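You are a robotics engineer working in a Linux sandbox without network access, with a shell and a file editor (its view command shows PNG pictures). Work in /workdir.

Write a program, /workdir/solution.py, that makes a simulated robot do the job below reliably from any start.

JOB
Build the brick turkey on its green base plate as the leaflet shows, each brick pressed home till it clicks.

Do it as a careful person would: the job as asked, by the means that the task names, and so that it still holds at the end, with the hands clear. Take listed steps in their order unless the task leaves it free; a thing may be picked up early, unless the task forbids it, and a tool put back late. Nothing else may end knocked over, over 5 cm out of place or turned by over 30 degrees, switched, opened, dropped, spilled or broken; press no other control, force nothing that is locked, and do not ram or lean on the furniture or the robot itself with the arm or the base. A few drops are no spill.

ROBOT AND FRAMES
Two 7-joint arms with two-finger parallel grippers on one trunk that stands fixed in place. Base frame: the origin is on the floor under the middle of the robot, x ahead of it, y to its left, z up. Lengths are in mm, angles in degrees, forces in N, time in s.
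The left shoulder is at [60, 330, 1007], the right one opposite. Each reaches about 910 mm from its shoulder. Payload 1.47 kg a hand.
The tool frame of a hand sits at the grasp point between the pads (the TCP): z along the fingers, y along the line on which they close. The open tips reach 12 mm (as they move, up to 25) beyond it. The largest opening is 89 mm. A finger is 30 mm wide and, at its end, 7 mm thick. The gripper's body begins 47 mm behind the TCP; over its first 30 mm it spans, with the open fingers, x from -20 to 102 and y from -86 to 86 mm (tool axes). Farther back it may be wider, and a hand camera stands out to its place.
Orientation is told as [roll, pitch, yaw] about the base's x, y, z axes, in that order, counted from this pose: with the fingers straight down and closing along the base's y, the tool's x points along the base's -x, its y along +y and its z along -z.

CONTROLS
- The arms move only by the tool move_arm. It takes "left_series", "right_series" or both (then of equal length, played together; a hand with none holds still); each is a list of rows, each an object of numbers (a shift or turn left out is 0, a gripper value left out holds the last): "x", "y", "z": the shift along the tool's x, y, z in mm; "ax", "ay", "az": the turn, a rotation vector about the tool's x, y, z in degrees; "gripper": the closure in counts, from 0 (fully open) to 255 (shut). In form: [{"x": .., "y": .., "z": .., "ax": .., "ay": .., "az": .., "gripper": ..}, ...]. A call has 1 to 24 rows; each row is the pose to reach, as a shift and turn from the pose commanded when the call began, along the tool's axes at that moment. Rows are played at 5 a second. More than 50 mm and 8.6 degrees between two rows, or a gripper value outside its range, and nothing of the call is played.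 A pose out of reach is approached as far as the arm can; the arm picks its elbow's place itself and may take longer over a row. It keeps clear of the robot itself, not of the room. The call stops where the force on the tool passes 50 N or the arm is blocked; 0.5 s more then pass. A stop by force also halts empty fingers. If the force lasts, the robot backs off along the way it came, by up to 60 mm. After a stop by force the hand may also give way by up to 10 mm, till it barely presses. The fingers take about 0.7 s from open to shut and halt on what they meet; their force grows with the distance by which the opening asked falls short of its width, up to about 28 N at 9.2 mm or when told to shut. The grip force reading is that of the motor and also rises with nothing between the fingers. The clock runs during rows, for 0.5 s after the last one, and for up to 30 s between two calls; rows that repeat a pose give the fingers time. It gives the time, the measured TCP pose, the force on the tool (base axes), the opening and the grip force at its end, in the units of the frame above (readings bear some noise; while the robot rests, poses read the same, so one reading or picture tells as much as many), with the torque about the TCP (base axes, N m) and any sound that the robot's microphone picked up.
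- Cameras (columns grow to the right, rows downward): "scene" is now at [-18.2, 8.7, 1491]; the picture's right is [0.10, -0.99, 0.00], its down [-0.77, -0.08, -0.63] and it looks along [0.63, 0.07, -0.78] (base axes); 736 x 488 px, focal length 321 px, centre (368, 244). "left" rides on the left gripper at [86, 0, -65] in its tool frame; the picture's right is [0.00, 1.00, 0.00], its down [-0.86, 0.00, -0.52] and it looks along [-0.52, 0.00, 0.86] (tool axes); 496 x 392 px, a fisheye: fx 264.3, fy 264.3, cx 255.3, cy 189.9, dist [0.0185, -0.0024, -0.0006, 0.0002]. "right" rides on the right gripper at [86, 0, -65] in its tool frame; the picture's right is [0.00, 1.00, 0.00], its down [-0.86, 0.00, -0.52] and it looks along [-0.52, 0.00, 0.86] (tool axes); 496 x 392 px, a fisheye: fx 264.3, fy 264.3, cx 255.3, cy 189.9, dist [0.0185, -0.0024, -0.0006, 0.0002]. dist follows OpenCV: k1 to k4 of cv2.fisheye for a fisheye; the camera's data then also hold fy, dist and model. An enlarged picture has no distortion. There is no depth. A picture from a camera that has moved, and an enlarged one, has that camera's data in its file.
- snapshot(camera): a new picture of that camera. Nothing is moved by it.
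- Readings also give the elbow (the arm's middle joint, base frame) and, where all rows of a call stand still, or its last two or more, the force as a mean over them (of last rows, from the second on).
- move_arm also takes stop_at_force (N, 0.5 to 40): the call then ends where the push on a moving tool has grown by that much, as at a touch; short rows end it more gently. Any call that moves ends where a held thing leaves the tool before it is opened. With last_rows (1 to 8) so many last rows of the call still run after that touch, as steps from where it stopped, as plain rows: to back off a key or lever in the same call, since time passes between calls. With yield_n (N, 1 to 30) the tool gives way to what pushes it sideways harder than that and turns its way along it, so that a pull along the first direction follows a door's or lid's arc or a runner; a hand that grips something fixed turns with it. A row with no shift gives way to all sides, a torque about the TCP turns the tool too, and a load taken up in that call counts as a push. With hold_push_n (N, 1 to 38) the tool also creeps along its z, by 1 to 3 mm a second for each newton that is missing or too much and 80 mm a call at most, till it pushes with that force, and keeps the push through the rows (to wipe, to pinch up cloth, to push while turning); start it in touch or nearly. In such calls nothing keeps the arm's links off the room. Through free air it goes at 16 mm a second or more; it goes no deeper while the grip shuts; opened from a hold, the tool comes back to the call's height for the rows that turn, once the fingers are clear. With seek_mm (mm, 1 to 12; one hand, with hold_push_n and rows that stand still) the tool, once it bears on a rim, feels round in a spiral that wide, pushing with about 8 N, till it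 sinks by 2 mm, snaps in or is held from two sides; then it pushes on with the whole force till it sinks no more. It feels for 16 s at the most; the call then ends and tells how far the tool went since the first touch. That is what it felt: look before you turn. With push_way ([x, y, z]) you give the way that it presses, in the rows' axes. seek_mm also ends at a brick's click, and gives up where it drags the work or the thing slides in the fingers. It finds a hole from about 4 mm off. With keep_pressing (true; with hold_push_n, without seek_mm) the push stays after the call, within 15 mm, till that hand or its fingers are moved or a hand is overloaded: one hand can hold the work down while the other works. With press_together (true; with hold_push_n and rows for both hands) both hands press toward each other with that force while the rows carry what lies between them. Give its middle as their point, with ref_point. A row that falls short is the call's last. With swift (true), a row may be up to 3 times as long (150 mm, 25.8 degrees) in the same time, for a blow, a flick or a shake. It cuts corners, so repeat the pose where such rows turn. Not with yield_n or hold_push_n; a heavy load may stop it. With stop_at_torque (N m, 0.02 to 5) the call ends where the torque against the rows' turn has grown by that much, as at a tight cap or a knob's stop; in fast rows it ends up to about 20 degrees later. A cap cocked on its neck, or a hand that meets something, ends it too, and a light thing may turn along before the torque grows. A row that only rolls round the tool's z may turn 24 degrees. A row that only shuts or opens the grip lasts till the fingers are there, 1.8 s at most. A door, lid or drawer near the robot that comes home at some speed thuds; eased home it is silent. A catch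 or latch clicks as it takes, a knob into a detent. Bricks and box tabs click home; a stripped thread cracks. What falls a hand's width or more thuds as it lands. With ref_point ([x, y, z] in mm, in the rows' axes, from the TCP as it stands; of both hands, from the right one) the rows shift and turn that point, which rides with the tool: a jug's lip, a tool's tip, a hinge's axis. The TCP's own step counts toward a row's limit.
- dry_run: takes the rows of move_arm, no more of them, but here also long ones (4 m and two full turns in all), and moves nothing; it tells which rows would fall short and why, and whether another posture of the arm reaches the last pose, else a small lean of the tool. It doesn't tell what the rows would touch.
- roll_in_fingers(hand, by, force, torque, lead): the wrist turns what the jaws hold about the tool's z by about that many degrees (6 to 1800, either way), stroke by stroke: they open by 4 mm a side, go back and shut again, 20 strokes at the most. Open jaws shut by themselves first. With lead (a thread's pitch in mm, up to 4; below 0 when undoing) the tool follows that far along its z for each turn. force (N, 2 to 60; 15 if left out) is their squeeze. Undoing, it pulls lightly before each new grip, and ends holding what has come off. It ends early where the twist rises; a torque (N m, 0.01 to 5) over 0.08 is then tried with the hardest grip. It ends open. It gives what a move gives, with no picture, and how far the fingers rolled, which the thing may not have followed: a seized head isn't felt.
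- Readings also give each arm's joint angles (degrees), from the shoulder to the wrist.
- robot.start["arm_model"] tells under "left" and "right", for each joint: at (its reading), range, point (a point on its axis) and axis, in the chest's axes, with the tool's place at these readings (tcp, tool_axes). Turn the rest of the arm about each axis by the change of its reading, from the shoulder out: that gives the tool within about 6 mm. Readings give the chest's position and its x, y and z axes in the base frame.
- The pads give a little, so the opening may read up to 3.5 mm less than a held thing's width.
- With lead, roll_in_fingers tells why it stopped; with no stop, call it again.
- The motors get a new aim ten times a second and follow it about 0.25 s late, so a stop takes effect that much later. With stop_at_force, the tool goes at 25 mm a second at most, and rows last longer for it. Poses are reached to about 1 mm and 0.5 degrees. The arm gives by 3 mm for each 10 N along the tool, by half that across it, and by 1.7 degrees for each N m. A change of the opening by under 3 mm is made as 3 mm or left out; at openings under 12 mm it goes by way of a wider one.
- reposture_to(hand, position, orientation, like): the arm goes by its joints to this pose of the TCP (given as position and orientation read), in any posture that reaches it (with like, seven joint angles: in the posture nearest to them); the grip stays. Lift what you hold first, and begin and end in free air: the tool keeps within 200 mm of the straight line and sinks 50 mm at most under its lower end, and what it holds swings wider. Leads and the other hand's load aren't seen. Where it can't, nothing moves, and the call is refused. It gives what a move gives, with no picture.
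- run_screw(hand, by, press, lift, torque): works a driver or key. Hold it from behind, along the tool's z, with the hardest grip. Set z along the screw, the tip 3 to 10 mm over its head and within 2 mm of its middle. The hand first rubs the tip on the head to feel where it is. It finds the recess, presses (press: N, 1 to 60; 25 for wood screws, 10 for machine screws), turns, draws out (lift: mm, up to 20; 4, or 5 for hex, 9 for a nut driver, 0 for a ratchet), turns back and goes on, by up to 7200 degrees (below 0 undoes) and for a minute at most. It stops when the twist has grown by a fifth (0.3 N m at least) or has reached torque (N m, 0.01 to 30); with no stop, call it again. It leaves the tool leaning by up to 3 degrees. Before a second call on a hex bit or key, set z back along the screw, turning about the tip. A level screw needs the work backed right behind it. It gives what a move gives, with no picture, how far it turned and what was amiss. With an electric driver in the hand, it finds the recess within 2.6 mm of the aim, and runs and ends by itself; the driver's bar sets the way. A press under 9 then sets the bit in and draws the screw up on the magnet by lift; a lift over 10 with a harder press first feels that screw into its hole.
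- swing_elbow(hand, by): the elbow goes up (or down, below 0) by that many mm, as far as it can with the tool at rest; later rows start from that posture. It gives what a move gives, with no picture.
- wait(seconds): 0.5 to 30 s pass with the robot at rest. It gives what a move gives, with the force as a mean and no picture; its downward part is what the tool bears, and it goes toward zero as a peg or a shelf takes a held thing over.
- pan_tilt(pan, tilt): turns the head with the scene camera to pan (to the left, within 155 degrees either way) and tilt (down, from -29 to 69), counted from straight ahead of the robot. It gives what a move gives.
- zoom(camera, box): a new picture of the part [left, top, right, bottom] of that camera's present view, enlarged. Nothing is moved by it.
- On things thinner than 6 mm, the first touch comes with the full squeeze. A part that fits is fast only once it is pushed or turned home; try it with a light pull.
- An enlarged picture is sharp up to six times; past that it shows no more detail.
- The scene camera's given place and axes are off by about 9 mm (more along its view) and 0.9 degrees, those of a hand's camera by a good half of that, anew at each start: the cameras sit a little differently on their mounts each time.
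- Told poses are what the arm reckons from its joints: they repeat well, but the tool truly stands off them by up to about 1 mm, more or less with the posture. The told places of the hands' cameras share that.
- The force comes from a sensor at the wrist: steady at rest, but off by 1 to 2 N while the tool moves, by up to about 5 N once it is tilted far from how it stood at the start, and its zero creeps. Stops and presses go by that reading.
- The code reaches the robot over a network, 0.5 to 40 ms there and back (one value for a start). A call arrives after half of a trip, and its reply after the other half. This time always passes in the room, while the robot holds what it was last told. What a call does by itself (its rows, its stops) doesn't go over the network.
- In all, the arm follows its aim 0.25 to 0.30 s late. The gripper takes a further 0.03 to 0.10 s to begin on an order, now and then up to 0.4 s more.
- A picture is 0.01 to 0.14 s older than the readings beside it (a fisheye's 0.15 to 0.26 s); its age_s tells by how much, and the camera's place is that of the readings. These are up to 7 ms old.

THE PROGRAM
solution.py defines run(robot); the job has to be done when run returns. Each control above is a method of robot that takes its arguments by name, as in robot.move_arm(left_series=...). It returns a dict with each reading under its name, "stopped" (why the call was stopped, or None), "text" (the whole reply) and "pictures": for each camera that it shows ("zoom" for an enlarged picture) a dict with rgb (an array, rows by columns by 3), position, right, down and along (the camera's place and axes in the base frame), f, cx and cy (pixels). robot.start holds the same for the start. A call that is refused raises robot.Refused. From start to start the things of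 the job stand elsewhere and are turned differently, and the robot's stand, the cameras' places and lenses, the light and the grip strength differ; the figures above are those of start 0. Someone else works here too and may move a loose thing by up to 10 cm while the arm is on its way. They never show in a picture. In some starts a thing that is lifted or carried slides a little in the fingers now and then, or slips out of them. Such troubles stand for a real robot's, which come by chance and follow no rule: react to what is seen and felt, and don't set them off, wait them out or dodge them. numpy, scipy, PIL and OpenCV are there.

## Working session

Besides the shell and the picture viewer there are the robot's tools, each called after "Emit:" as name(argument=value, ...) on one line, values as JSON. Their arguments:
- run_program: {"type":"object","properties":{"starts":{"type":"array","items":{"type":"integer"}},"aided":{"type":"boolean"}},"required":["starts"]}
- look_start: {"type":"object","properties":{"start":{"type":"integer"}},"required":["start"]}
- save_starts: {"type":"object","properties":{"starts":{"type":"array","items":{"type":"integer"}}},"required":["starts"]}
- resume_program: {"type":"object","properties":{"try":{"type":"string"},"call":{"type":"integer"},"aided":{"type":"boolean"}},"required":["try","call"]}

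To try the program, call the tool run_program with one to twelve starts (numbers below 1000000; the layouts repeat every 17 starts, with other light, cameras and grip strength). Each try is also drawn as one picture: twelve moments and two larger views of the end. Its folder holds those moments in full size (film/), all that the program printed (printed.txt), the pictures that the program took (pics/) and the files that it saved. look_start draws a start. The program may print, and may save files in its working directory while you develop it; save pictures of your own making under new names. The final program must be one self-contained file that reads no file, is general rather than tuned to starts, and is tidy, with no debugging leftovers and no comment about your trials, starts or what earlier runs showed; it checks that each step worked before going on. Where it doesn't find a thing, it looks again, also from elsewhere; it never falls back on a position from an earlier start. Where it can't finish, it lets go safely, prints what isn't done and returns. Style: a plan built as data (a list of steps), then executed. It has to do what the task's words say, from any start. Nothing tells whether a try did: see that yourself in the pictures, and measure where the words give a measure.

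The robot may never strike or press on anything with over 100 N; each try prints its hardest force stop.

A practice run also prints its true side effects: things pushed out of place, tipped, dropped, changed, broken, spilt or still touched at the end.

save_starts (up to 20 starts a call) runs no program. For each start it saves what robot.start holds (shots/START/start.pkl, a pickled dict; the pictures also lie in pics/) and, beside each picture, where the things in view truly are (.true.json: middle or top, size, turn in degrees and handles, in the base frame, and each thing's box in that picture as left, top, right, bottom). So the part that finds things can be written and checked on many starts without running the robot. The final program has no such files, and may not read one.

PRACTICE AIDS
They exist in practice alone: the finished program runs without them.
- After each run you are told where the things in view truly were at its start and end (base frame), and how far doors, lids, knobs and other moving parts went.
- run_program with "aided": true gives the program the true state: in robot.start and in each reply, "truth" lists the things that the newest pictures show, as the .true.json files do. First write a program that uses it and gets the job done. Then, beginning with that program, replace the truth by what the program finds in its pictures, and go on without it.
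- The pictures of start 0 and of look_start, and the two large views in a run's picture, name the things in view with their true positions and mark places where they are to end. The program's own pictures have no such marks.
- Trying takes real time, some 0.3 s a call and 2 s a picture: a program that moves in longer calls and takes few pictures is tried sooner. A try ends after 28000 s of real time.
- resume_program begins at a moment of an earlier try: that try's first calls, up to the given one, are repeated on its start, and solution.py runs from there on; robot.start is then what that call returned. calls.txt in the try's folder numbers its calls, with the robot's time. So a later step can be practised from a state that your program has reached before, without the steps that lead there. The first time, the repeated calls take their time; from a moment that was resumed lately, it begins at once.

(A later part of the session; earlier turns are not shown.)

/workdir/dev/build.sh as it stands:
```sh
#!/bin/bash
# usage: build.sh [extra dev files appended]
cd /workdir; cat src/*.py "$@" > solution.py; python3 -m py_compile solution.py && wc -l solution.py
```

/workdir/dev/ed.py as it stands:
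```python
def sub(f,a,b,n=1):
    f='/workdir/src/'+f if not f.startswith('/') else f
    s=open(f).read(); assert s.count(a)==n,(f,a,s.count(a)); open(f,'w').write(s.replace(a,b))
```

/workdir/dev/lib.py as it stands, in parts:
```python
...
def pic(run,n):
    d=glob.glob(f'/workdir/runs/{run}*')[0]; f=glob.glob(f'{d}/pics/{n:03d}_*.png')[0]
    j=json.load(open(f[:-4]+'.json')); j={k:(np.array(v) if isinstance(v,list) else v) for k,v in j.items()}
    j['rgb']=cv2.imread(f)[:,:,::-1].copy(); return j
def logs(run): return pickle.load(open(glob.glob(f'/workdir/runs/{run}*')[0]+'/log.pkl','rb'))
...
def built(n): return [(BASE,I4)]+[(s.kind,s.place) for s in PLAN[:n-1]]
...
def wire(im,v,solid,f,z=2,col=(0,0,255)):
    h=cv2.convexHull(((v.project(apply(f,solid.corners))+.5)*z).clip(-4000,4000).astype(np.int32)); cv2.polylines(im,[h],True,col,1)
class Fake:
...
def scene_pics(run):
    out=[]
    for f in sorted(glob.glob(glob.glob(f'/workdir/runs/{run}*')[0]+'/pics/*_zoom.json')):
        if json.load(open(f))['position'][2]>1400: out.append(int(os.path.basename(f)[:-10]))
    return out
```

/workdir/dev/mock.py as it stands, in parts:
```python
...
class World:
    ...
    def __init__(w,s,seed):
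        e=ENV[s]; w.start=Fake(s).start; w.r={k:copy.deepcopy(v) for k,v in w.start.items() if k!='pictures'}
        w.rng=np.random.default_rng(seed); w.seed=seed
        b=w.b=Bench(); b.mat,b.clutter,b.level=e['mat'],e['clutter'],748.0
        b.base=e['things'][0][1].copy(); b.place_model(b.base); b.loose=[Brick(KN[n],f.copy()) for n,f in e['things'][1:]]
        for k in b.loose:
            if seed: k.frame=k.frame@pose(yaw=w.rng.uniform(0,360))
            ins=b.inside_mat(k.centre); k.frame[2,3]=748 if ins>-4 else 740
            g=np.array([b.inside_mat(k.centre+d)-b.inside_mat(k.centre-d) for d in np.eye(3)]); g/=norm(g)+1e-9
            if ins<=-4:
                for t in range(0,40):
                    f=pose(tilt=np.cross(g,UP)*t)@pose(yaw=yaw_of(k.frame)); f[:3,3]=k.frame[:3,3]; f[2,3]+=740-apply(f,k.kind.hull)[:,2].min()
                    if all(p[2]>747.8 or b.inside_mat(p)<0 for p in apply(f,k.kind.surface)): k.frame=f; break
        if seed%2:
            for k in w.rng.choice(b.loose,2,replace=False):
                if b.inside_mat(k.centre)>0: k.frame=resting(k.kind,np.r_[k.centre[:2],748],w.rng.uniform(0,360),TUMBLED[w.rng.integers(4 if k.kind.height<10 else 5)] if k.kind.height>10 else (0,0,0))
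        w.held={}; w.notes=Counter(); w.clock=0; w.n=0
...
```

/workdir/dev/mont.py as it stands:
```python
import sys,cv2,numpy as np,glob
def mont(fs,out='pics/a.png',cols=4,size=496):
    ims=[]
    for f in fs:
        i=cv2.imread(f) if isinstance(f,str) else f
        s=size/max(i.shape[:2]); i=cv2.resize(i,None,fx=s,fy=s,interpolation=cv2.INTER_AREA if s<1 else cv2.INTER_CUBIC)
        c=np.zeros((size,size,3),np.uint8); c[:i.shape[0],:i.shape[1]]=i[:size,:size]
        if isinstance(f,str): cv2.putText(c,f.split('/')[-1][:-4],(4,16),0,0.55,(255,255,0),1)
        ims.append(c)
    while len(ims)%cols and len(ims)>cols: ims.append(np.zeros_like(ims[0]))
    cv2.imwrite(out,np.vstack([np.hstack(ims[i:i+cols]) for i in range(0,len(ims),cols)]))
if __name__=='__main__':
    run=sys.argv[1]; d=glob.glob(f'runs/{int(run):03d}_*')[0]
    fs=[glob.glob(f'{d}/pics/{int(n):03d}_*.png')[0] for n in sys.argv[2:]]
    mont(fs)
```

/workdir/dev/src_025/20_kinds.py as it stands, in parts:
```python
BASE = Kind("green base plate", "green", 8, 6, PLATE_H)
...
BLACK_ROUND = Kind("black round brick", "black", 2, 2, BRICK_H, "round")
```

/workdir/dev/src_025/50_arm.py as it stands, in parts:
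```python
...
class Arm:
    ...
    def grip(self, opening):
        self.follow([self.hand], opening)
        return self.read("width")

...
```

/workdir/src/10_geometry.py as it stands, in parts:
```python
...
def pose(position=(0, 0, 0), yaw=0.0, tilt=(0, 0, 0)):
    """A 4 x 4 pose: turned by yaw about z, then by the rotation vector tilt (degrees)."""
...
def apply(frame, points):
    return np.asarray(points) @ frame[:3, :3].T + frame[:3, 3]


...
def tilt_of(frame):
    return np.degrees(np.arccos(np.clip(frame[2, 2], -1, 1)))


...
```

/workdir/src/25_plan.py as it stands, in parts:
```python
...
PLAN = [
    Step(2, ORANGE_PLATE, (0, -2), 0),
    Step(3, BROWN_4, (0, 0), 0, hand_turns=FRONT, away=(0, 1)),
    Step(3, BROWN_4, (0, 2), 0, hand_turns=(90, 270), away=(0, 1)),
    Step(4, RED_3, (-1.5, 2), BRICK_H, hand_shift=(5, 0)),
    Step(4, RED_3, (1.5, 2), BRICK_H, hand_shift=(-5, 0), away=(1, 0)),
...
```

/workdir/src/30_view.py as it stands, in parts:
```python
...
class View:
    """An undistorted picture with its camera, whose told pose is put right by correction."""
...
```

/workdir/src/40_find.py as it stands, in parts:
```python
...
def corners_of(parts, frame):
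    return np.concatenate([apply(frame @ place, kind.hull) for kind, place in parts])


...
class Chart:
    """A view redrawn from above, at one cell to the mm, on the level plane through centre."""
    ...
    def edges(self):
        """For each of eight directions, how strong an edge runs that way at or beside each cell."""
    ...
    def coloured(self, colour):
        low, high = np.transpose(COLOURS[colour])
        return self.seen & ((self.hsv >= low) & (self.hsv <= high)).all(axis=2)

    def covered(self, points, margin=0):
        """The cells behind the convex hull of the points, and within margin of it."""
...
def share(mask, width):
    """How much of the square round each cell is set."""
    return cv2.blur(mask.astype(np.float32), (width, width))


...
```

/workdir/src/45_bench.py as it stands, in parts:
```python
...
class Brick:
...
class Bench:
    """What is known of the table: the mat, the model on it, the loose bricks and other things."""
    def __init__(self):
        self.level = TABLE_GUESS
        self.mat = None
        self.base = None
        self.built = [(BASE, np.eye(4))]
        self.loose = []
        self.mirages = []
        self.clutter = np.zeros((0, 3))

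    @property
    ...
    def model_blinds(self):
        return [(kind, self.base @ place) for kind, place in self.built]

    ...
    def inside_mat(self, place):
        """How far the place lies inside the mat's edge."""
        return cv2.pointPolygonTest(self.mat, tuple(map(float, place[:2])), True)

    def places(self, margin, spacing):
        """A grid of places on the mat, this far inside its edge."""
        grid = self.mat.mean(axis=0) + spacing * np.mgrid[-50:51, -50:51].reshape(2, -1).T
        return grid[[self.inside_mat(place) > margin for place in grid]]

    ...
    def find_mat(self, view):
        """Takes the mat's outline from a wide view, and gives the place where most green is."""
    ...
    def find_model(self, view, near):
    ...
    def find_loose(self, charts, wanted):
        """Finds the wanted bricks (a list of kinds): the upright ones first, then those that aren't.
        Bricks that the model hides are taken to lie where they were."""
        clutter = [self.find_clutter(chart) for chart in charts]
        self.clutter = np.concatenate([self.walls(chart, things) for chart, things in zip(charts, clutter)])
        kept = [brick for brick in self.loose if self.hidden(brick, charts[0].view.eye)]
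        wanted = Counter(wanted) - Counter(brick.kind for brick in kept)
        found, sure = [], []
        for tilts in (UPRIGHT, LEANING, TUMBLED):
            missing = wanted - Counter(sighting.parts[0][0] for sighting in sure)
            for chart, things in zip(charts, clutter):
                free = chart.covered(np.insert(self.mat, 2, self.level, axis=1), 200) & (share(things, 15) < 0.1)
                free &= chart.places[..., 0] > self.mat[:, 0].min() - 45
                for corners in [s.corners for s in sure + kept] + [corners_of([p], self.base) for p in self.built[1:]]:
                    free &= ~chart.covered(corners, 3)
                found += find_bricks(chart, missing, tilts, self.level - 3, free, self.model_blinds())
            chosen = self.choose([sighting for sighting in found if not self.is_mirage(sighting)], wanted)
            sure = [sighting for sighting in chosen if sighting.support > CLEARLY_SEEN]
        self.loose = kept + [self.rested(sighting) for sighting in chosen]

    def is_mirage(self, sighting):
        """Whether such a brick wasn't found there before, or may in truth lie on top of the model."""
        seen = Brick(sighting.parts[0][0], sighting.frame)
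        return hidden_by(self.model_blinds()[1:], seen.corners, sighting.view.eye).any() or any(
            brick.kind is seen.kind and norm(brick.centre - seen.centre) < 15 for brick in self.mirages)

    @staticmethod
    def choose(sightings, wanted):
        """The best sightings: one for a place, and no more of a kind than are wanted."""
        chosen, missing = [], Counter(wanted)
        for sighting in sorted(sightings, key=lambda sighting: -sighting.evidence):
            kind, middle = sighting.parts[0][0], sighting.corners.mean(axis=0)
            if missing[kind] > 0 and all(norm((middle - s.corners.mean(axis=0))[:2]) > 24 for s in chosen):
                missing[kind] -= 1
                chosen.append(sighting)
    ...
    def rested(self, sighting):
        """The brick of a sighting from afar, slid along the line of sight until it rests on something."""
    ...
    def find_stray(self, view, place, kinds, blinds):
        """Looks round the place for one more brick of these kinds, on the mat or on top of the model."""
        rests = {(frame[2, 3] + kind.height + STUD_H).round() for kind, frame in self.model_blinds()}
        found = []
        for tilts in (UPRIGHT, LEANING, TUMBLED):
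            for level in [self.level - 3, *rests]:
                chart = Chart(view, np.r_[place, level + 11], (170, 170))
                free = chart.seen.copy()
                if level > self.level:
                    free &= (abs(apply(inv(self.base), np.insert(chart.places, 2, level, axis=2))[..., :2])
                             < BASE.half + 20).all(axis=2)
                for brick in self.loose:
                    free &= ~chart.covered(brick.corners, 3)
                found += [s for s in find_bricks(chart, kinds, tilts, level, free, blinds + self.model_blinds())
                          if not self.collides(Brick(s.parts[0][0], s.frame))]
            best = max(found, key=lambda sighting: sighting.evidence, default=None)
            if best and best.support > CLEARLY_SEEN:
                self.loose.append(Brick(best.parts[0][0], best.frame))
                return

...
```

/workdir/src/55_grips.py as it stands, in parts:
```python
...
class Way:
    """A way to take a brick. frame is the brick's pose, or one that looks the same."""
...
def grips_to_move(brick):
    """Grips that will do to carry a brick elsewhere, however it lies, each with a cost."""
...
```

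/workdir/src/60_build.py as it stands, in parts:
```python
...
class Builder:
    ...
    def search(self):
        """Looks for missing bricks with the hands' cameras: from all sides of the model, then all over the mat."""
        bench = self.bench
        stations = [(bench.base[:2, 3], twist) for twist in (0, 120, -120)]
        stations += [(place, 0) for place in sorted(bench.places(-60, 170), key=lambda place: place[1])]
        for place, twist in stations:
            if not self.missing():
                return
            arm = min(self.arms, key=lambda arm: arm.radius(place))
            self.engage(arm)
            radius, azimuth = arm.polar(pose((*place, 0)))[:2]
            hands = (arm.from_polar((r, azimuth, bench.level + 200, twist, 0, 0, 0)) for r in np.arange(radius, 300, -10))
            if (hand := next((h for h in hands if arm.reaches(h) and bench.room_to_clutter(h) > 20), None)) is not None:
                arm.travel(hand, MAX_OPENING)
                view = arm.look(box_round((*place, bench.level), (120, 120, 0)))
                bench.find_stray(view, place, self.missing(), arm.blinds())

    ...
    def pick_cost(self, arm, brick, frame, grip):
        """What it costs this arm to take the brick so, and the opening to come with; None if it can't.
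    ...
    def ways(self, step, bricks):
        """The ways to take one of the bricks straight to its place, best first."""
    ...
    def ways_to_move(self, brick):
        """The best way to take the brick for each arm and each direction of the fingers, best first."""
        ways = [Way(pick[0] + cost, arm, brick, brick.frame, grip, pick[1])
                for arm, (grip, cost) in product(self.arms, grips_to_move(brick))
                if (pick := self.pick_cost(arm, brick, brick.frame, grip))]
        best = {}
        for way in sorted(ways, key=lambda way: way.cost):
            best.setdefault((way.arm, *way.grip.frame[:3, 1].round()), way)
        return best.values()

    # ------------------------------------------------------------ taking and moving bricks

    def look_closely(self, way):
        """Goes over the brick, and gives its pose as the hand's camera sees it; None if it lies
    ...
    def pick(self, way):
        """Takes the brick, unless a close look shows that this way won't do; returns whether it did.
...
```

```bash
cd /workdir/dev && python3 - <<'E'
from ed import sub
sub('45_bench.py','''        best = max(found, key=lambda sighting: sighting.evidence, default=None)
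        if seen :=''','''        best = max(found, key=lambda sighting: sighting.support, default=None)
        if seen :=''')
E
cat > t_r.py <<'E'
from lib import *
import time
B=Builder(Fake(22)); b=B.bench; b.level=748.4; b.base=pose((509,-34.6,748.4),6.1); b.built=built(15); b.mat=np.array([[400,-400],[700,-400],[700,400],[400,400]],np.float32)
def test(br,label):
    b.loose=[br]; t=time.time(); W=list(B.ways_to_move(br))
    print(label,apply(inv(b.base),br.centre).round(),len(B.ways(PLAN[-1],[br])),len(W),[(w.arm.side[0],round(w.cost),round(tilt_of(w.frame@w.grip.frame))) for w in W[:3]],round(time.time()-t,1))
test(Brick(BLACK_ROUND,pose((481.9,-69,761.5),6.6,(4.3,-12.4,0))),'seen')
test(Brick(BLACK_ROUND,pose((481.9,-69,760),6.6,(4.3,-12.4,0))),'low')
for x,y,z in ((-48,-32,10.5),(-48,0,10.5),(0,-32,17),(-30,-34,17),(-48,30,10.5),(0,66,0),(-82,30,0),(0,-66,0)):
    test(Brick(BLACK_ROUND,b.base@pose((x,y,z))),'up')
E
python3 t_r.py; python3 show.py 025_start22 $(python3 -c "
from lib import *
print(*[str(l['n'])+'r' for l in logs('025_start22')[-3:]])")
```

```text
seen [-33. -32.  22.] 0 8 [('l', 277, 13), ('r', 349, 13), ('l', 457, 13)] 12.8
low [-33. -32.  21.] 0 8 [('l', 317, 13), ('r', 389, 13), ('r', 494, 31)] 11.6
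up [-48. -32.  20.] 0 12 [('l', 204, 11), ('r', 277, 11), ('l', 384, 11)] 13.3
up [-48.   0.  20.] 0 0 [] 12.1
up [  0. -32.  27.] 0 4 [('r', 376, 11), ('l', 392, 11), ('r', 556, 11)] 13.4
up [-30. -34.  27.] 0 8 [('l', 275, 20), ('r', 347, 20), ('r', 356, 28)] 13.9
up [-48.  30.  20.] 0 0 [] 13.2
up [ 0. 66. 10.] 0 4 [('r', 229, 11), ('l', 286, 20), ('l', 406, 11)] 11.9
up [-82.  30.  10.] 0 10 [('l', 147, 11), ('r', 255, 11), ('r', 350, 20)] 12.2
up [  0. -66.  10.] 2 11 [('l', 172, 0), ('r', 264, 20), ('r', 330, 0)] 13.2
```

View /workdir/pics/a.png

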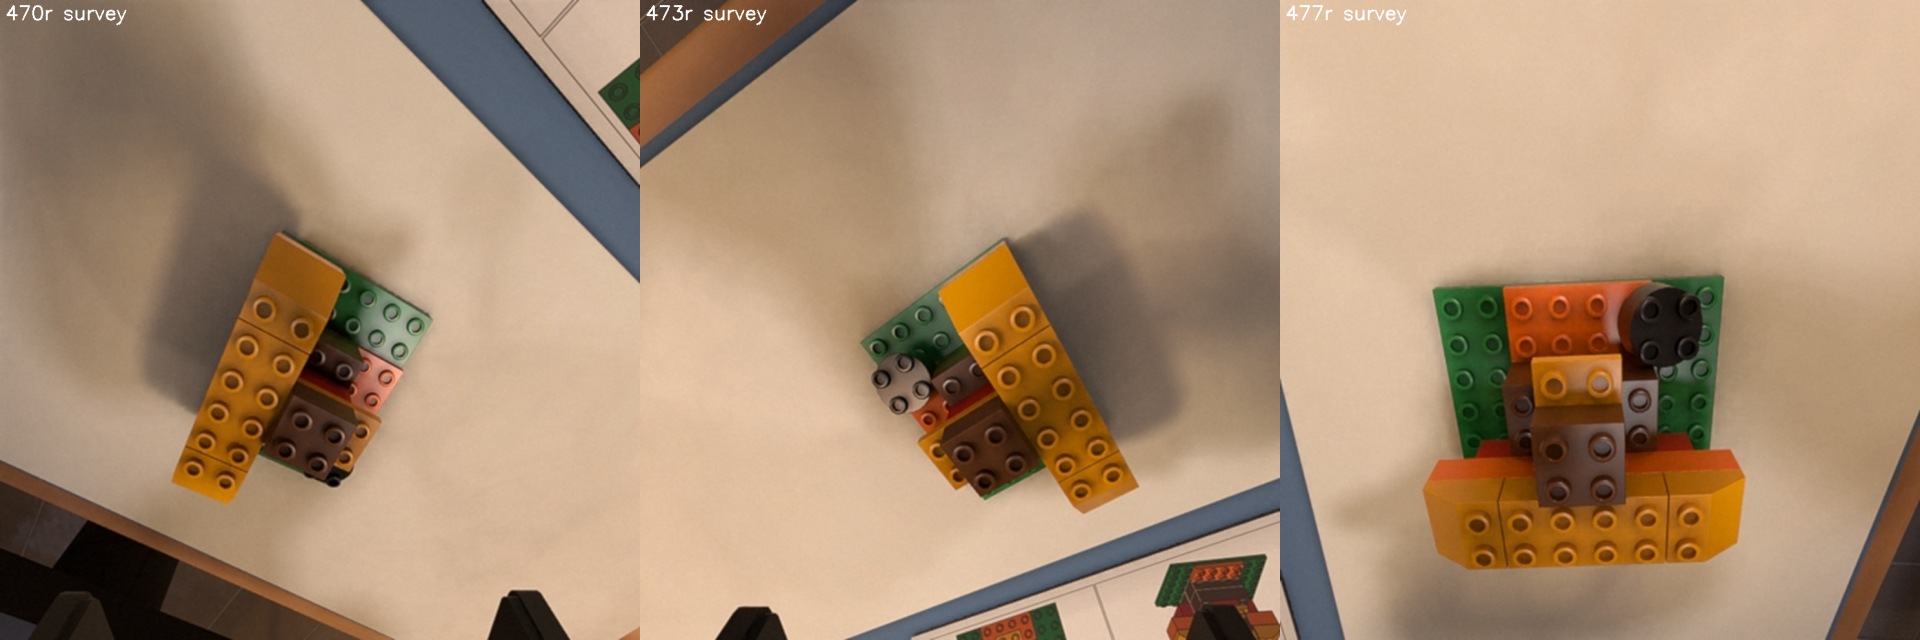

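```bash
cd /workdir/dev && python3 - <<'E'
from ed import sub
sub('60_build.py','''        ways = [Way(pick[0] + cost, arm, brick, brick.frame, grip, pick[1])
                for arm, (grip, cost) in product(self.arms, grips_to_move(brick))
                if (pick := self.pick_cost(arm, brick, brick.frame, grip))]
        best = {}
        for way in sorted(ways, key=lambda way: way.cost):
            best.setdefault((way.arm, *way.grip.frame[:3, 1].round()), way)
        return best.values()
''','''        best = {}
        for (grip, cost), arm in product(sorted(grips_to_move(brick), key=lambda pair: pair[1]), self.arms):
            key = (arm, *grip.frame[:3, 1].round())
            limit = best[key].cost if key in best else np.inf
            if cost < limit and (pick := self.pick_cost(arm, brick, brick.frame, grip)) and cost + pick[0] < limit:
                best[key] = Way(cost + pick[0], arm, brick, brick.frame, grip, pick[1])
        return sorted(best.values(), key=lambda way: way.cost)
''')
E
sed -i 's/TUMBLED\[w.rng.integers(4 if k.kind.height<10 else 5)\]/TUMBLED[w.rng.integers(9)]/' mock.py
(timeout 550 python3 mock.py 0 3:1 4:3 5:2 6:5 > /tmp/m1.txt 2>&1 &  timeout 550 python3 mock.py 7:1 8:4 10:7 11:9 15:11 > /tmp/m2.txt 2>&1; wait); cat /tmp/m1.txt /tmp/m2.txt
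```

```text
0 The turkey is built.
     15 {'twist ': 1, 'survey': 2, 'set_down': 2, 'drag': 69} clock 428 cpu 13
3:1 The turkey is built.
     15 {'survey': 4, 'set_down': 2, 'tipped': 2} clock 420 cpu 12
4:3 The turkey is built.
     15 {'survey': 4, 'set_down': 4, 'drag': 70, 'tipped': 2} clock 488 cpu 14
5:2 The turkey is built.
     15 {'survey': 2} clock 378 cpu 9
6:5 The turkey is built.
     15 {'twist ': 1, 'survey': 2} clock 360 cpu 9
7:1 The turkey is built.
     15 {'survey': 4, 'set_down': 2, 'tipped': 2} clock 431 cpu 10
8:4 The turkey is built.
     15 {'survey': 2, 'set_down': 1, 'drag': 98} clock 400 cpu 12
10:7 The turkey is built.
     15 {'survey': 5, 'set_down': 3, 'tipped': 3} clock 437 cpu 13
11:9 The turkey is built.
     15 {'twist ': 1, 'survey': 5, 'set_down': 4, 'drag': 91, 'tipped': 3} clock 460 cpu 12
15:11 The turkey is built.
     15 {'twist ': 1, 'survey': 3, 'set_down': 8, 'drag': 128, 'tipped': 1, 'out of reach set_down': 2, 'out of reach pick': 2} clock 525 cpu 18
```

```bash
cd /workdir/dev && cat t_sur2.py | head -40
```

```text
from lib import *
import time
ALL=[s.kind for s in PLAN]
def test(full,near_pic,pics):
    b=Bench(); near=b.find_mat(View(full)); sg=b.find_model(View(near_pic),near); b.level=b.base[2,3]
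    c=np.r_[b.mat.mean(0),b.level]; charts=[Chart(View(p),c+[20,y,8],(260,260)) for p,y in zip(pics,(-360,0,360))]
    _ch=b.choose; keep={}
    def choose(f,w): r=_ch(f,w); keep['all']=f; keep['r']=r; print('  pass',len(f),len(r),round(time.time()-t,1)); return r
    b.choose=choose
    t=time.time(); b.find_loose(charts,ALL)
    print('  ',[(g.parts[0][0].name[:10],round(g.support,2),round(tilt_of(g.frame))) for g in keep['r'] if g.support<.72 or tilt_of(g.frame)>5])
    print('   others',[(g.parts[0][0].name[:10],round(float(g.support),2),round(g.evidence)) for g in keep['all'] if all(norm(g.frame[:2,3]-h.frame[:2,3])>20 for h in keep['r'])])
if len(sys.argv)>2:
    run=sys.argv[1]; P=[pic(run,int(n)) for n in sys.argv[2:]]; test(P[0],P[1],P[2:])
else:
  for s in (0,1,2,9,14,15):
    full,pics,truth=survey_set(s); print(s); test(full,pics[1],pics)
```

```bash
cd /workdir/dev && cat > t_sur3.py <<'E'
from lib import *
import time,re
ALL=[s.kind for s in PLAN]
for run in sys.argv[1:]:
    ns=scene_pics(run); P=[pic(run,n) for n in ns[5:11]]
    b=Bench(); near=b.find_mat(View(P[0])); sg=b.find_model(View(P[1]),near); b.level=b.base[2,3]
    c=np.r_[b.mat.mean(0),b.level]; charts=[Chart(View(p),c+[20,y,8],(260,260)) for p,y in zip(P[3:],(-360,0,360))]
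    _ch=b.choose; keep={}
    def choose(f,w): r=_ch(f,w); keep['r']=r; return r
    b.choose=choose; t=time.time(); b.find_loose(charts,ALL)
    print(run,len(b.loose),round(time.time()-t,1),[(g.parts[0][0].name[:12],round(float(g.support),2),round(tilt_of(g.frame))) for g in keep['r'] if g.support<.72 or tilt_of(g.frame)>25],flush=True)
E
(python3 t_sur3.py 021_start0 021_start8 021_start10 021_start15 023_start19 023_start20 023_start21 023_start26 > /tmp/m1.txt 2>&1 & python3 t_sur3.py 023_start29 023_start30 023_start33 025_start22 025_start23 025_start24 025_start27 025_start31 025_start35 > /tmp/m2.txt 2>&1; wait); cat /tmp/m1.txt /tmp/m2.txt
```

```text
021_start0 15 9.5 []
021_start8 14 9.3 []
021_start10 15 9.6 []
021_start15 15 8.8 []
023_start19 15 9.1 []
023_start20 15 8.1 []
023_start21 15 9.5 [('orange 2x4 p', 0.71, 1)]
023_start26 15 11.1 []
023_start29 14 14.1 []
023_start30 15 9.4 []
023_start33 15 8.5 []
025_start22 15 17.7 []
025_start23 15 9.7 [('yellow 2x4 b', 0.72, 5)]
025_start24 15 9.9 []
025_start27 14 8.9 []
025_start31 15 13.6 []
025_start35 14 10.9 []
```

```bash
cd /workdir/dev && for r in 021_start8 023_start29 025_start27 025_start35; do awk '/ base /{n++} n==2 && /loose/{c++} END{print FILENAME,c}' ../runs/$r/trace.txt; done
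cat > t_sur4.py <<'E'
from lib import *
ALL=[s.kind for s in PLAN]; ims=[]
for run in sys.argv[1:]:
    ns=scene_pics(run); P=[pic(run,n) for n in ns[5:11]]
    b=Bench(); near=b.find_mat(View(P[0])); sg=b.find_model(View(P[1]),near); b.level=b.base[2,3]
    c=np.r_[b.mat.mean(0),b.level]; charts=[Chart(View(p),c+[20,y,8],(260,260)) for p,y in zip(P[3:],(-360,0,360))]
    b.find_loose(charts,ALL); print(run,ns[:12],[k.name for k in Counter(ALL)-Counter(x.kind for x in b.loose)],b.mat.round().tolist(),b.level)
    for ch in charts:
        im=ch.view.rgb[:,:,::-1].astype(np.uint8).copy()
        for x in b.loose: wire(im,ch.view,x.kind.body,x.frame,z=1)
        ims.append(im)
mont(ims,'/workdir/pics/a.png',cols=6,size=330)
E
python3 t_sur4.py 021_start8 023_start29 025_start27 025_start35
```

```text
../runs/021_start8/trace.txt 
../runs/023_start29/trace.txt 
../runs/025_start27/trace.txt 
../runs/025_start35/trace.txt 
021_start8 [10, 11, 13, 14, 15, 38, 39, 40, 41, 42, 43, 279] ['red 2x2 brick'] [[444.0, 449.0], [449.0, -316.0], [754.0, -314.0], [749.0, 451.0]] 718.2200805122815
023_start29 [10, 11, 12, 13, 14, 37, 38, 39, 40, 41, 42] ['brown 2x4 brick'] [[489.0, 340.0], [496.0, -455.0], [812.0, -452.0], [805.0, 343.0]] 750.126643442777
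025_start27 [10, 11, 12, 13, 14, 37, 38, 39, 40, 41, 42, 172] ['yellow sloped brick'] [[406.0, -418.0], [717.0, -418.0], [717.0, 359.0], [406.0, 359.0]] 731.2634204091949
025_start35 [10, 11, 12, 13, 14, 38, 39, 40, 41, 42, 43, 161] ['brown 2x4 brick'] [[511.0, -278.0], [831.0, -278.0], [831.0, 518.0], [511.0, 518.0]] 750.4768483315445
```

View /workdir/pics/a.png

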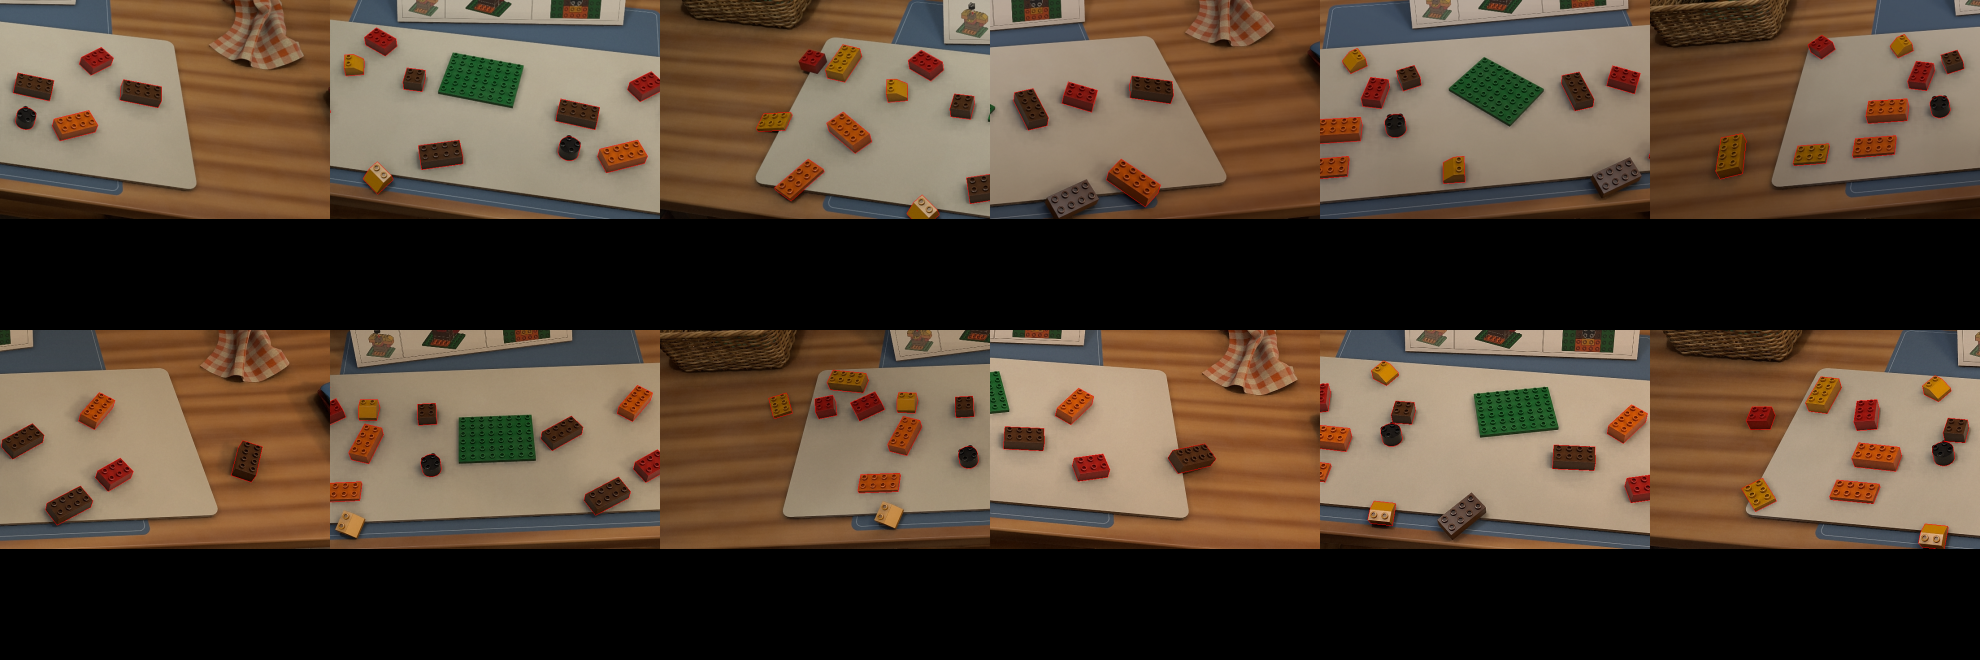

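```bash
cd /workdir/dev && for r in 021_start8 023_start29 025_start27 025_start35; do echo == $r; awk '/ survey/{n++} n==2 && /loose/{c++} END{print c}' ../runs/$r/trace.txt; grep -E "STRAY|SETBACK" ../runs/$r/trace.txt | sed 's/  */ /g'| cut -c1-170 | head -8; done; awk '/ survey/{n++} n==2 && /loose/' ../runs/023_start29/trace.txt | grep "brown 2x4"
```

```text
== 021_start8
15
[364 #239] SETBACK in pick the fingers met something beside the yellow 2x4 brick
[470 #319] SETBACK in pick the fingers met something beside the red 2x2 brick
== 023_start29
14
[71 #38] STRAY [686.98 -88.95] ['brown 2x4 brick'] last ('black round brick', '[622.2 75.9 748. ] yaw 88.9 tilt [-0.3 -0.4]')
[76 #41] STRAY [686.98 -88.95] ['brown 2x4 brick'] last ('black round brick', '[622.2 75.9 748. ] yaw 88.9 tilt [-0.3 -0.4]')
[84 #45] STRAY [686.98 -88.95] ['brown 2x4 brick'] last ('black round brick', '[622.2 75.9 748. ] yaw 88.9 tilt [-0.3 -0.4]')
[89 #48] STRAY [ 494.66 -415.48] ['brown 2x4 brick'] last ('black round brick', '[622.2 75.9 748. ] yaw 88.9 tilt [-0.3 -0.4]')
[107 #51] STRAY [ 664.66 -415.48] ['brown 2x4 brick'] last ('black round brick', '[622.2 75.9 748. ] yaw 88.9 tilt [-0.3 -0.4]')
[110 #54] STRAY [ 834.66 -415.48] ['brown 2x4 brick'] last ('black round brick', '[622.2 75.9 748. ] yaw 88.9 tilt [-0.3 -0.4]')
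[114 #57] STRAY [ 494.66 -245.48] ['brown 2x4 brick'] last ('brown 2x4 brick', '[ 494.9 -241.6 745.5] yaw 108.9 tilt [ 0.5 -12.4]')
== 025_start27
14
[66 #38] STRAY [555.1 -25.24] ['yellow sloped brick'] last ('black round brick', '[499. 82.9 748.3] yaw 24.9 tilt [-0.6 -0.8]')
[72 #41] STRAY [555.1 -25.24] ['yellow sloped brick'] last ('black round brick', '[499. 82.9 748.3] yaw 24.9 tilt [-0.6 -0.8]')
[80 #45] STRAY [555.1 -25.24] ['yellow sloped brick'] last ('black round brick', '[499. 82.9 748.3] yaw 24.9 tilt [-0.6 -0.8]')
[84 #48] STRAY [ 395.08 -365.81] ['yellow sloped brick'] last ('black round brick', '[499. 82.9 748.3] yaw 24.9 tilt [-0.6 -0.8]')
[88 #51] STRAY [ 565.08 -365.81] ['yellow sloped brick'] last ('black round brick', '[499. 82.9 748.3] yaw 24.9 tilt [-0.6 -0.8]')
[91 #54] STRAY [ 735.08 -365.81] ['yellow sloped brick'] last ('black round brick', '[499. 82.9 748.3] yaw 24.9 tilt [-0.6 -0.8]')
[95 #57] STRAY [ 395.08 -195.81] ['yellow sloped brick'] last ('black round brick', '[499. 82.9 748.3] yaw 24.9 tilt [-0.6 -0.8]')
[98 #60] STRAY [ 565.08 -195.81] ['yellow sloped brick'] last ('black round brick', '[499. 82.9 748.3] yaw 24.9 tilt [-0.6 -0.8]')
== 025_start35
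14
[66 #39] STRAY [720.01 74.16] ['brown 2x4 brick'] last ('black round brick', '[640.5 263.3 748.5] yaw 42.6 tilt [ 0.5 -1. ]')
[72 #42] STRAY [720.01 74.16] ['brown 2x4 brick'] last ('black round brick', '[640.5 263.3 748.5] yaw 42.6 tilt [ 0.5 -1. ]')
[80 #46] STRAY [720.01 74.16] ['brown 2x4 brick'] last ('black round brick', '[640.5 263.3 748.5] yaw 42.6 tilt [ 0.5 -1. ]')
[107 #60] STRAY [ 494. -215.5] ['brown 2x4 brick'] last ('black round brick', '[640.5 263.3 748.5] yaw 42.6 tilt [ 0.5 -1. ]')
[128 #63] STRAY [ 664. -215.5] ['brown 2x4 brick'] last ('black round brick', '[640.5 263.3 748.5] yaw 42.6 tilt [ 0.5 -1. ]')
[130 #66] STRAY [ 834. -215.5] ['brown 2x4 brick'] last ('black round brick', '[640.5 263.3 748.5] yaw 42.6 tilt [ 0.5 -1. ]')
[134 #69] STRAY [494. -45.5] ['brown 2x4 brick'] last ('black round brick', '[640.5 263.3 748.5] yaw 42.6 tilt [ 0.5 -1. ]')
[159 #72] STRAY [664. -45.5] ['brown 2x4 brick'] last ('black round brick', '[640.5 263.3 748.5] yaw 42.6 tilt [ 0.5 -1. ]')
[49 #35]   loose brown 2x4 brick [ 664.2 -221.6  748.1] yaw 10.0 tilt [-0.2 -0.4]
[49 #35]   loose brown 2x4 brick [ 685.3 -423.4  748.2] yaw 72.3 tilt [-0.5 -1. ]
```

```bash
cd /workdir/dev && cat > t_gl.py <<'E'
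from lib import *
ALL=[s.kind for s in PLAN]; ims=[]
for run,ci,xy in (('023_start29',1,(495,-242)),('025_start27',1,None),('025_start35',1,None)):
    ns=scene_pics(run); P=[pic(run,n) for n in ns[5:11]]
    b=Bench(); near=b.find_mat(View(P[0])); sg=b.find_model(View(P[1]),near); b.level=b.base[2,3]
    c=np.r_[b.mat.mean(0),b.level]; ch=Chart(View(P[3+ci]),c+[20,(-360,0,360)[ci],8],(260,260))
    r=np.min([share(ch.edges[i]>.3,23) for i in (0,2,4,6)],axis=0)
    col=np.zeros(ch.rgb.shape,np.uint8)
    for n,v in dict(brown=(30,70,120),yellow=(0,220,255),orange=(0,120,255),red=(0,0,255),black=(90,90,90),green=(0,200,0)).items(): col[ch.coloured(n)]=v
    ims+=[x[::-1,::-1].copy() for x in (ch.rgb[:,:,::-1].astype(np.uint8),col,cv2.applyColorMap((r*255/.4).clip(0,255).astype(np.uint8),cv2.COLORMAP_JET))]
mont(ims,'/workdir/pics/a.png',cols=3,size=450)
E
python3 t_gl.py
```

```text
(no output)
```

View /workdir/pics/a.png

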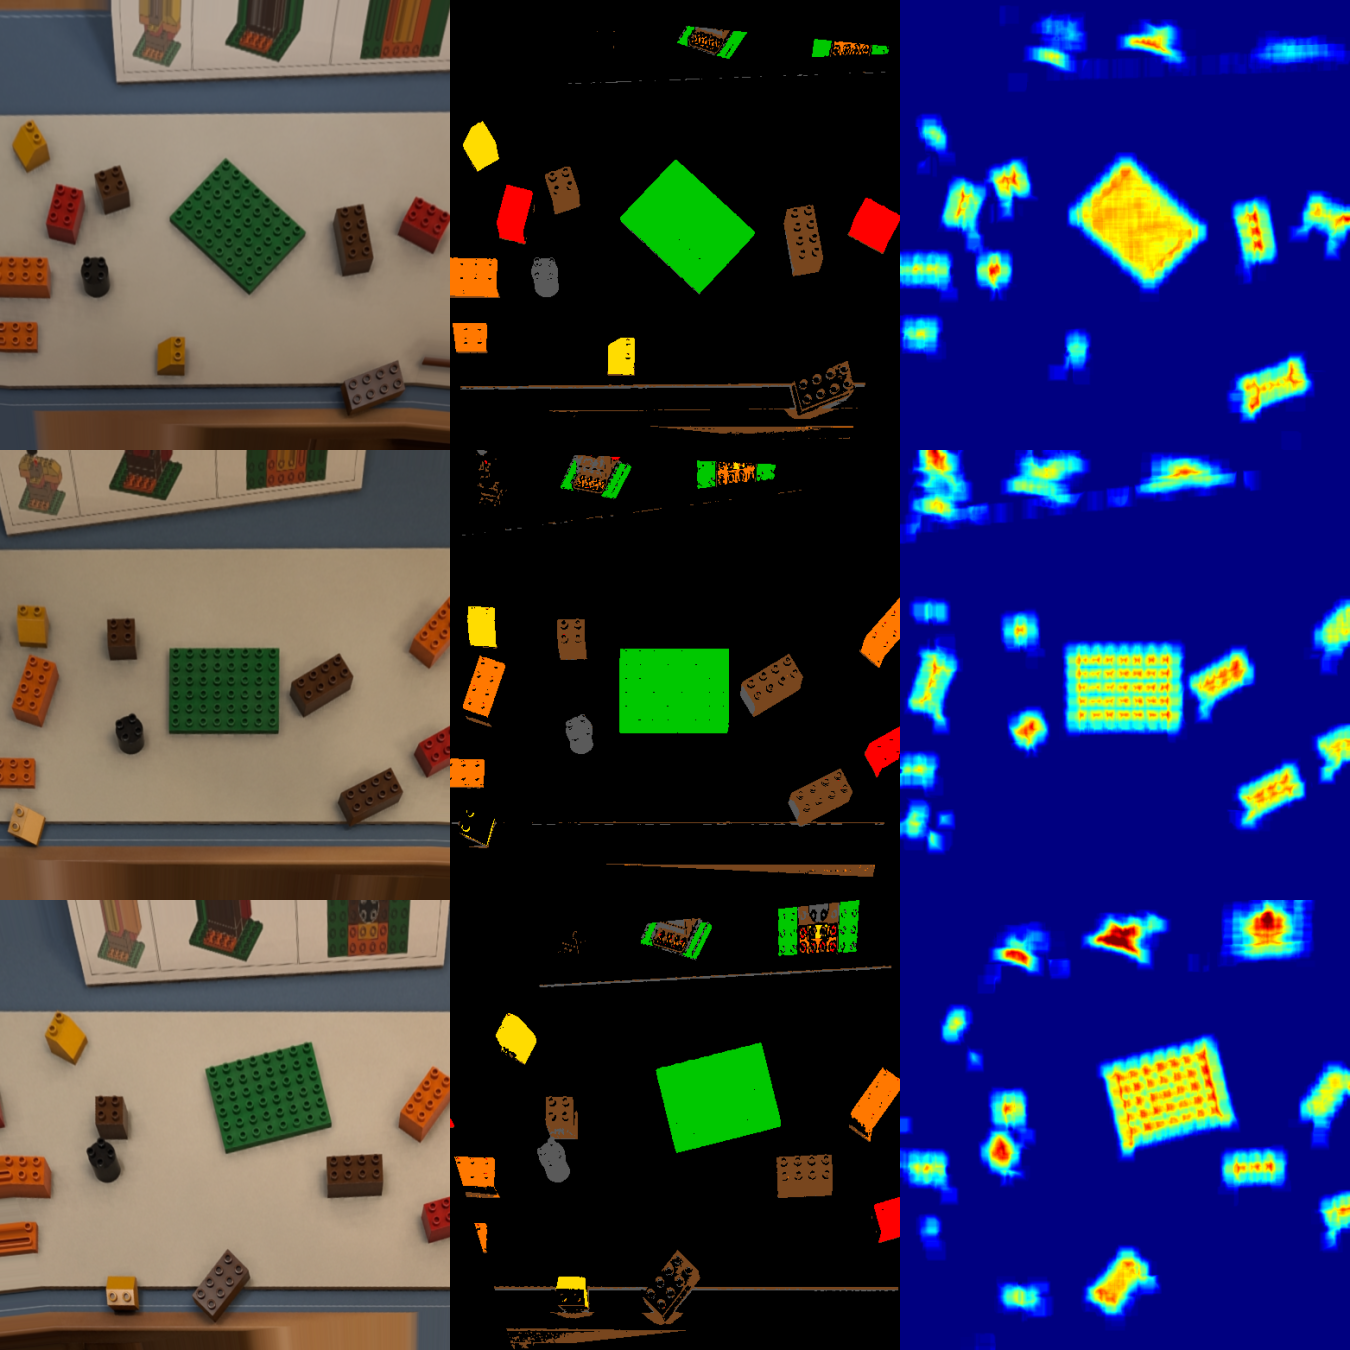

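```bash
cd /workdir/dev && python3 - <<'E'
from ed import sub
sub('45_bench.py','''        self.mirages = []
''','''        self.mirages = []
        self.hints = []
''')
sub('45_bench.py','''        Bricks that the model hides are taken to lie where they were."""''','''        Bricks that the model hides are taken to lie where they were. Glare can take a brick's
        colour, so studded patches that are left over are kept as hints."""''')
sub('45_bench.py','''                free = chart.covered(np.insert(self.mat, 2, self.level, axis=1), 200) & (share(things, 15) < 0.1)
                free &= chart.places[..., 0] > self.mat[:, 0].min() - 45
                for corners in [s.corners for s in sure + kept] + [corners_of([p], self.base) for p in self.built[1:]]:
                    free &= ~chart.covered(corners, 3)
                found +=''','''                free = self.free_cells(chart, things, sure + kept)
                found +=''')
sub('45_bench.py','''        self.loose = kept + [self.rested(sighting) for sighting in chosen]
''','''        self.loose = kept + [self.rested(sighting) for sighting in chosen]
        self.hints = []
        for chart, things in zip(charts, clutter):
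            free = self.free_cells(chart, things, chosen + kept + [Brick(BASE, self.base)])
            studded = np.min([share(free & (edges > 0.3), 23) for edges in chart.edges[::2]], axis=0)
            if studded.max() > 0.1:
                self.hints.append(chart.places.reshape(-1, 2)[studded.argmax()])

    def free_cells(self, chart, things, bricks):
        """The cells on and round the mat that show none of the big things, those bricks or the built ones."""
        free = chart.covered(np.insert(self.mat, 2, self.level, axis=1), 200) & (share(things, 15) < 0.1)
        free &= chart.seen & (chart.places[..., 0] > self.mat[:, 0].min() - 45)
        for brick in bricks + [Brick(*part) for part in self.model_blinds()[1:]]:
            free &= ~chart.covered(brick.corners, 3)
        return free
''')
sub('60_build.py','''        """Looks for missing bricks with the hands' cameras: from all sides of the model, then all over the mat."""
        bench = self.bench
        stations = [(bench.base[:2, 3], twist) for twist in (0, 120, -120)]
''','''        """Looks for missing bricks with the hands' cameras: where the survey left hints, from all
        sides of the model, then all over the mat."""
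        bench = self.bench
        stations = [(place, 0) for place in bench.hints if bench.inside_mat(place) > -120]
        stations += [(bench.base[:2, 3], twist) for twist in (0, 120, -120)]
''')
E
sed -i 's/,flush=True)/,[(h.round().tolist(),round(b.inside_mat(h))) for h in b.hints],flush=True)/' t_sur3.py
(python3 t_sur3.py 021_start0 021_start8 021_start10 021_start15 023_start19 023_start20 023_start21 023_start26 > /tmp/m1.txt 2>&1 & python3 t_sur3.py 023_start29 023_start30 023_start33 025_start22 025_start23 025_start24 025_start27 025_start31 025_start35 > /tmp/m2.txt 2>&1; wait); cat /tmp/m1.txt /tmp/m2.txt
```

```text
021_start0 15 10.0 [] [([748.0, -490.0], -123)]
021_start8 14 9.1 [] [([752.0, -450.0], -136)]
021_start10 15 10.1 [] [([683.0, -535.0], -125)]
021_start15 15 8.8 [] [([837.0, -437.0], -130)]
023_start19 15 9.2 [] [([691.0, -547.0], -123), ([778.0, 72.0], -50)]
023_start20 15 9.1 [] [([670.0, -545.0], -120)]
023_start21 15 10.4 [('orange 2x4 p', 0.71, 1)] [([784.0, -598.0], -136), ([898.0, 73.0], -70)]
023_start26 15 11.5 [] [([678.0, -489.0], -121)]
023_start29 14 13.9 [] [([499.0, -249.0], 4), ([461.0, -204.0], -33), ([865.0, 44.0], -57)]
023_start30 15 9.3 [] [([738.0, -575.0], -124), ([818.0, 40.0], -57)]
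023_start33 15 9.0 [] [([841.0, -86.0], -58), ([845.0, 238.0], -59)]
025_start22 15 15.9 [] [([689.0, -121.0], -65)]
025_start23 15 8.9 [('yellow 2x4 b', 0.72, 5)] [([658.0, -604.0], -107), ([770.0, 10.0], -75)]
025_start24 15 9.3 [] [([737.0, -570.0], -116)]
025_start27 14 9.6 [] [([698.0, -550.0], -132), ([408.0, 212.0], 2), ([410.0, 214.0], 4)]
025_start31 15 13.5 [] [([684.0, -464.0], -121), ([748.0, 532.0], -87)]
025_start35 14 10.8 [] [([792.0, -397.0], -119), ([496.0, 148.0], -15), ([885.0, 258.0], -54)]
```

```bash
cd /workdir/dev && python3 - <<'E'
from ed import sub
sub('45_bench.py','self.free_cells(chart, things, sure + kept)','self.free_cells(chart, things, sure + kept, 200)')
sub('45_bench.py','[Brick(BASE, self.base)])','[Brick(BASE, self.base)], 30)')
sub('45_bench.py','''things, bricks):
        """The cells on and round the mat that show none of the big things, those bricks or the built ones."""
        free = chart.covered(np.insert(self.mat, 2, self.level, axis=1), 200) &''','''things, bricks, margin):
        """The cells within margin of the mat that show none of the big things, those bricks or the built ones."""
        free = chart.covered(np.insert(self.mat, 2, self.level, axis=1), margin) &''')
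sub('60_build.py',''' for place in bench.hints if bench.inside_mat(place) > -120]
        stations += [(bench.base[:2, 3], twist) for twist in (0, 120, -120)]''',''' for place in bench.hints]
        stations += [(bench.base[:2, 3], twist) for twist in (0, 120, -120)]''')
E
(python3 t_sur3.py 023_start19 023_start21 023_start29 > /tmp/m1.txt 2>&1 & python3 t_sur3.py  023_start33 025_start27 025_start35 > /tmp/m2.txt 2>&1; wait); cat /tmp/m1.txt /tmp/m2.txt; python3 mock.py 3:1; cd ..; dev/build.sh dev/x_log.py dev/x_drop.py
```

```text
023_start19 15 8.0 [] []
023_start21 15 8.4 [('orange 2x4 p', 0.71, 1)] []
023_start29 14 13.5 [] [([499.0, -249.0], 4), ([470.0, -209.0], -24)]
023_start33 15 8.0 [] []
025_start27 14 8.4 [] [([408.0, 212.0], 2), ([410.0, 214.0], 4)]
025_start35 14 11.1 [] [([496.0, 148.0], -15)]
3:1 The turkey is built.
     15 {'survey': 4, 'set_down': 2, 'tipped': 2} clock 420 cpu 10
1723 solution.py
```

```bash
cd /workdir && dev/build.sh dev/x_log.py && rm -rf dev/src_026 && cp -r src dev/src_026
```

```text
1702 solution.py
```

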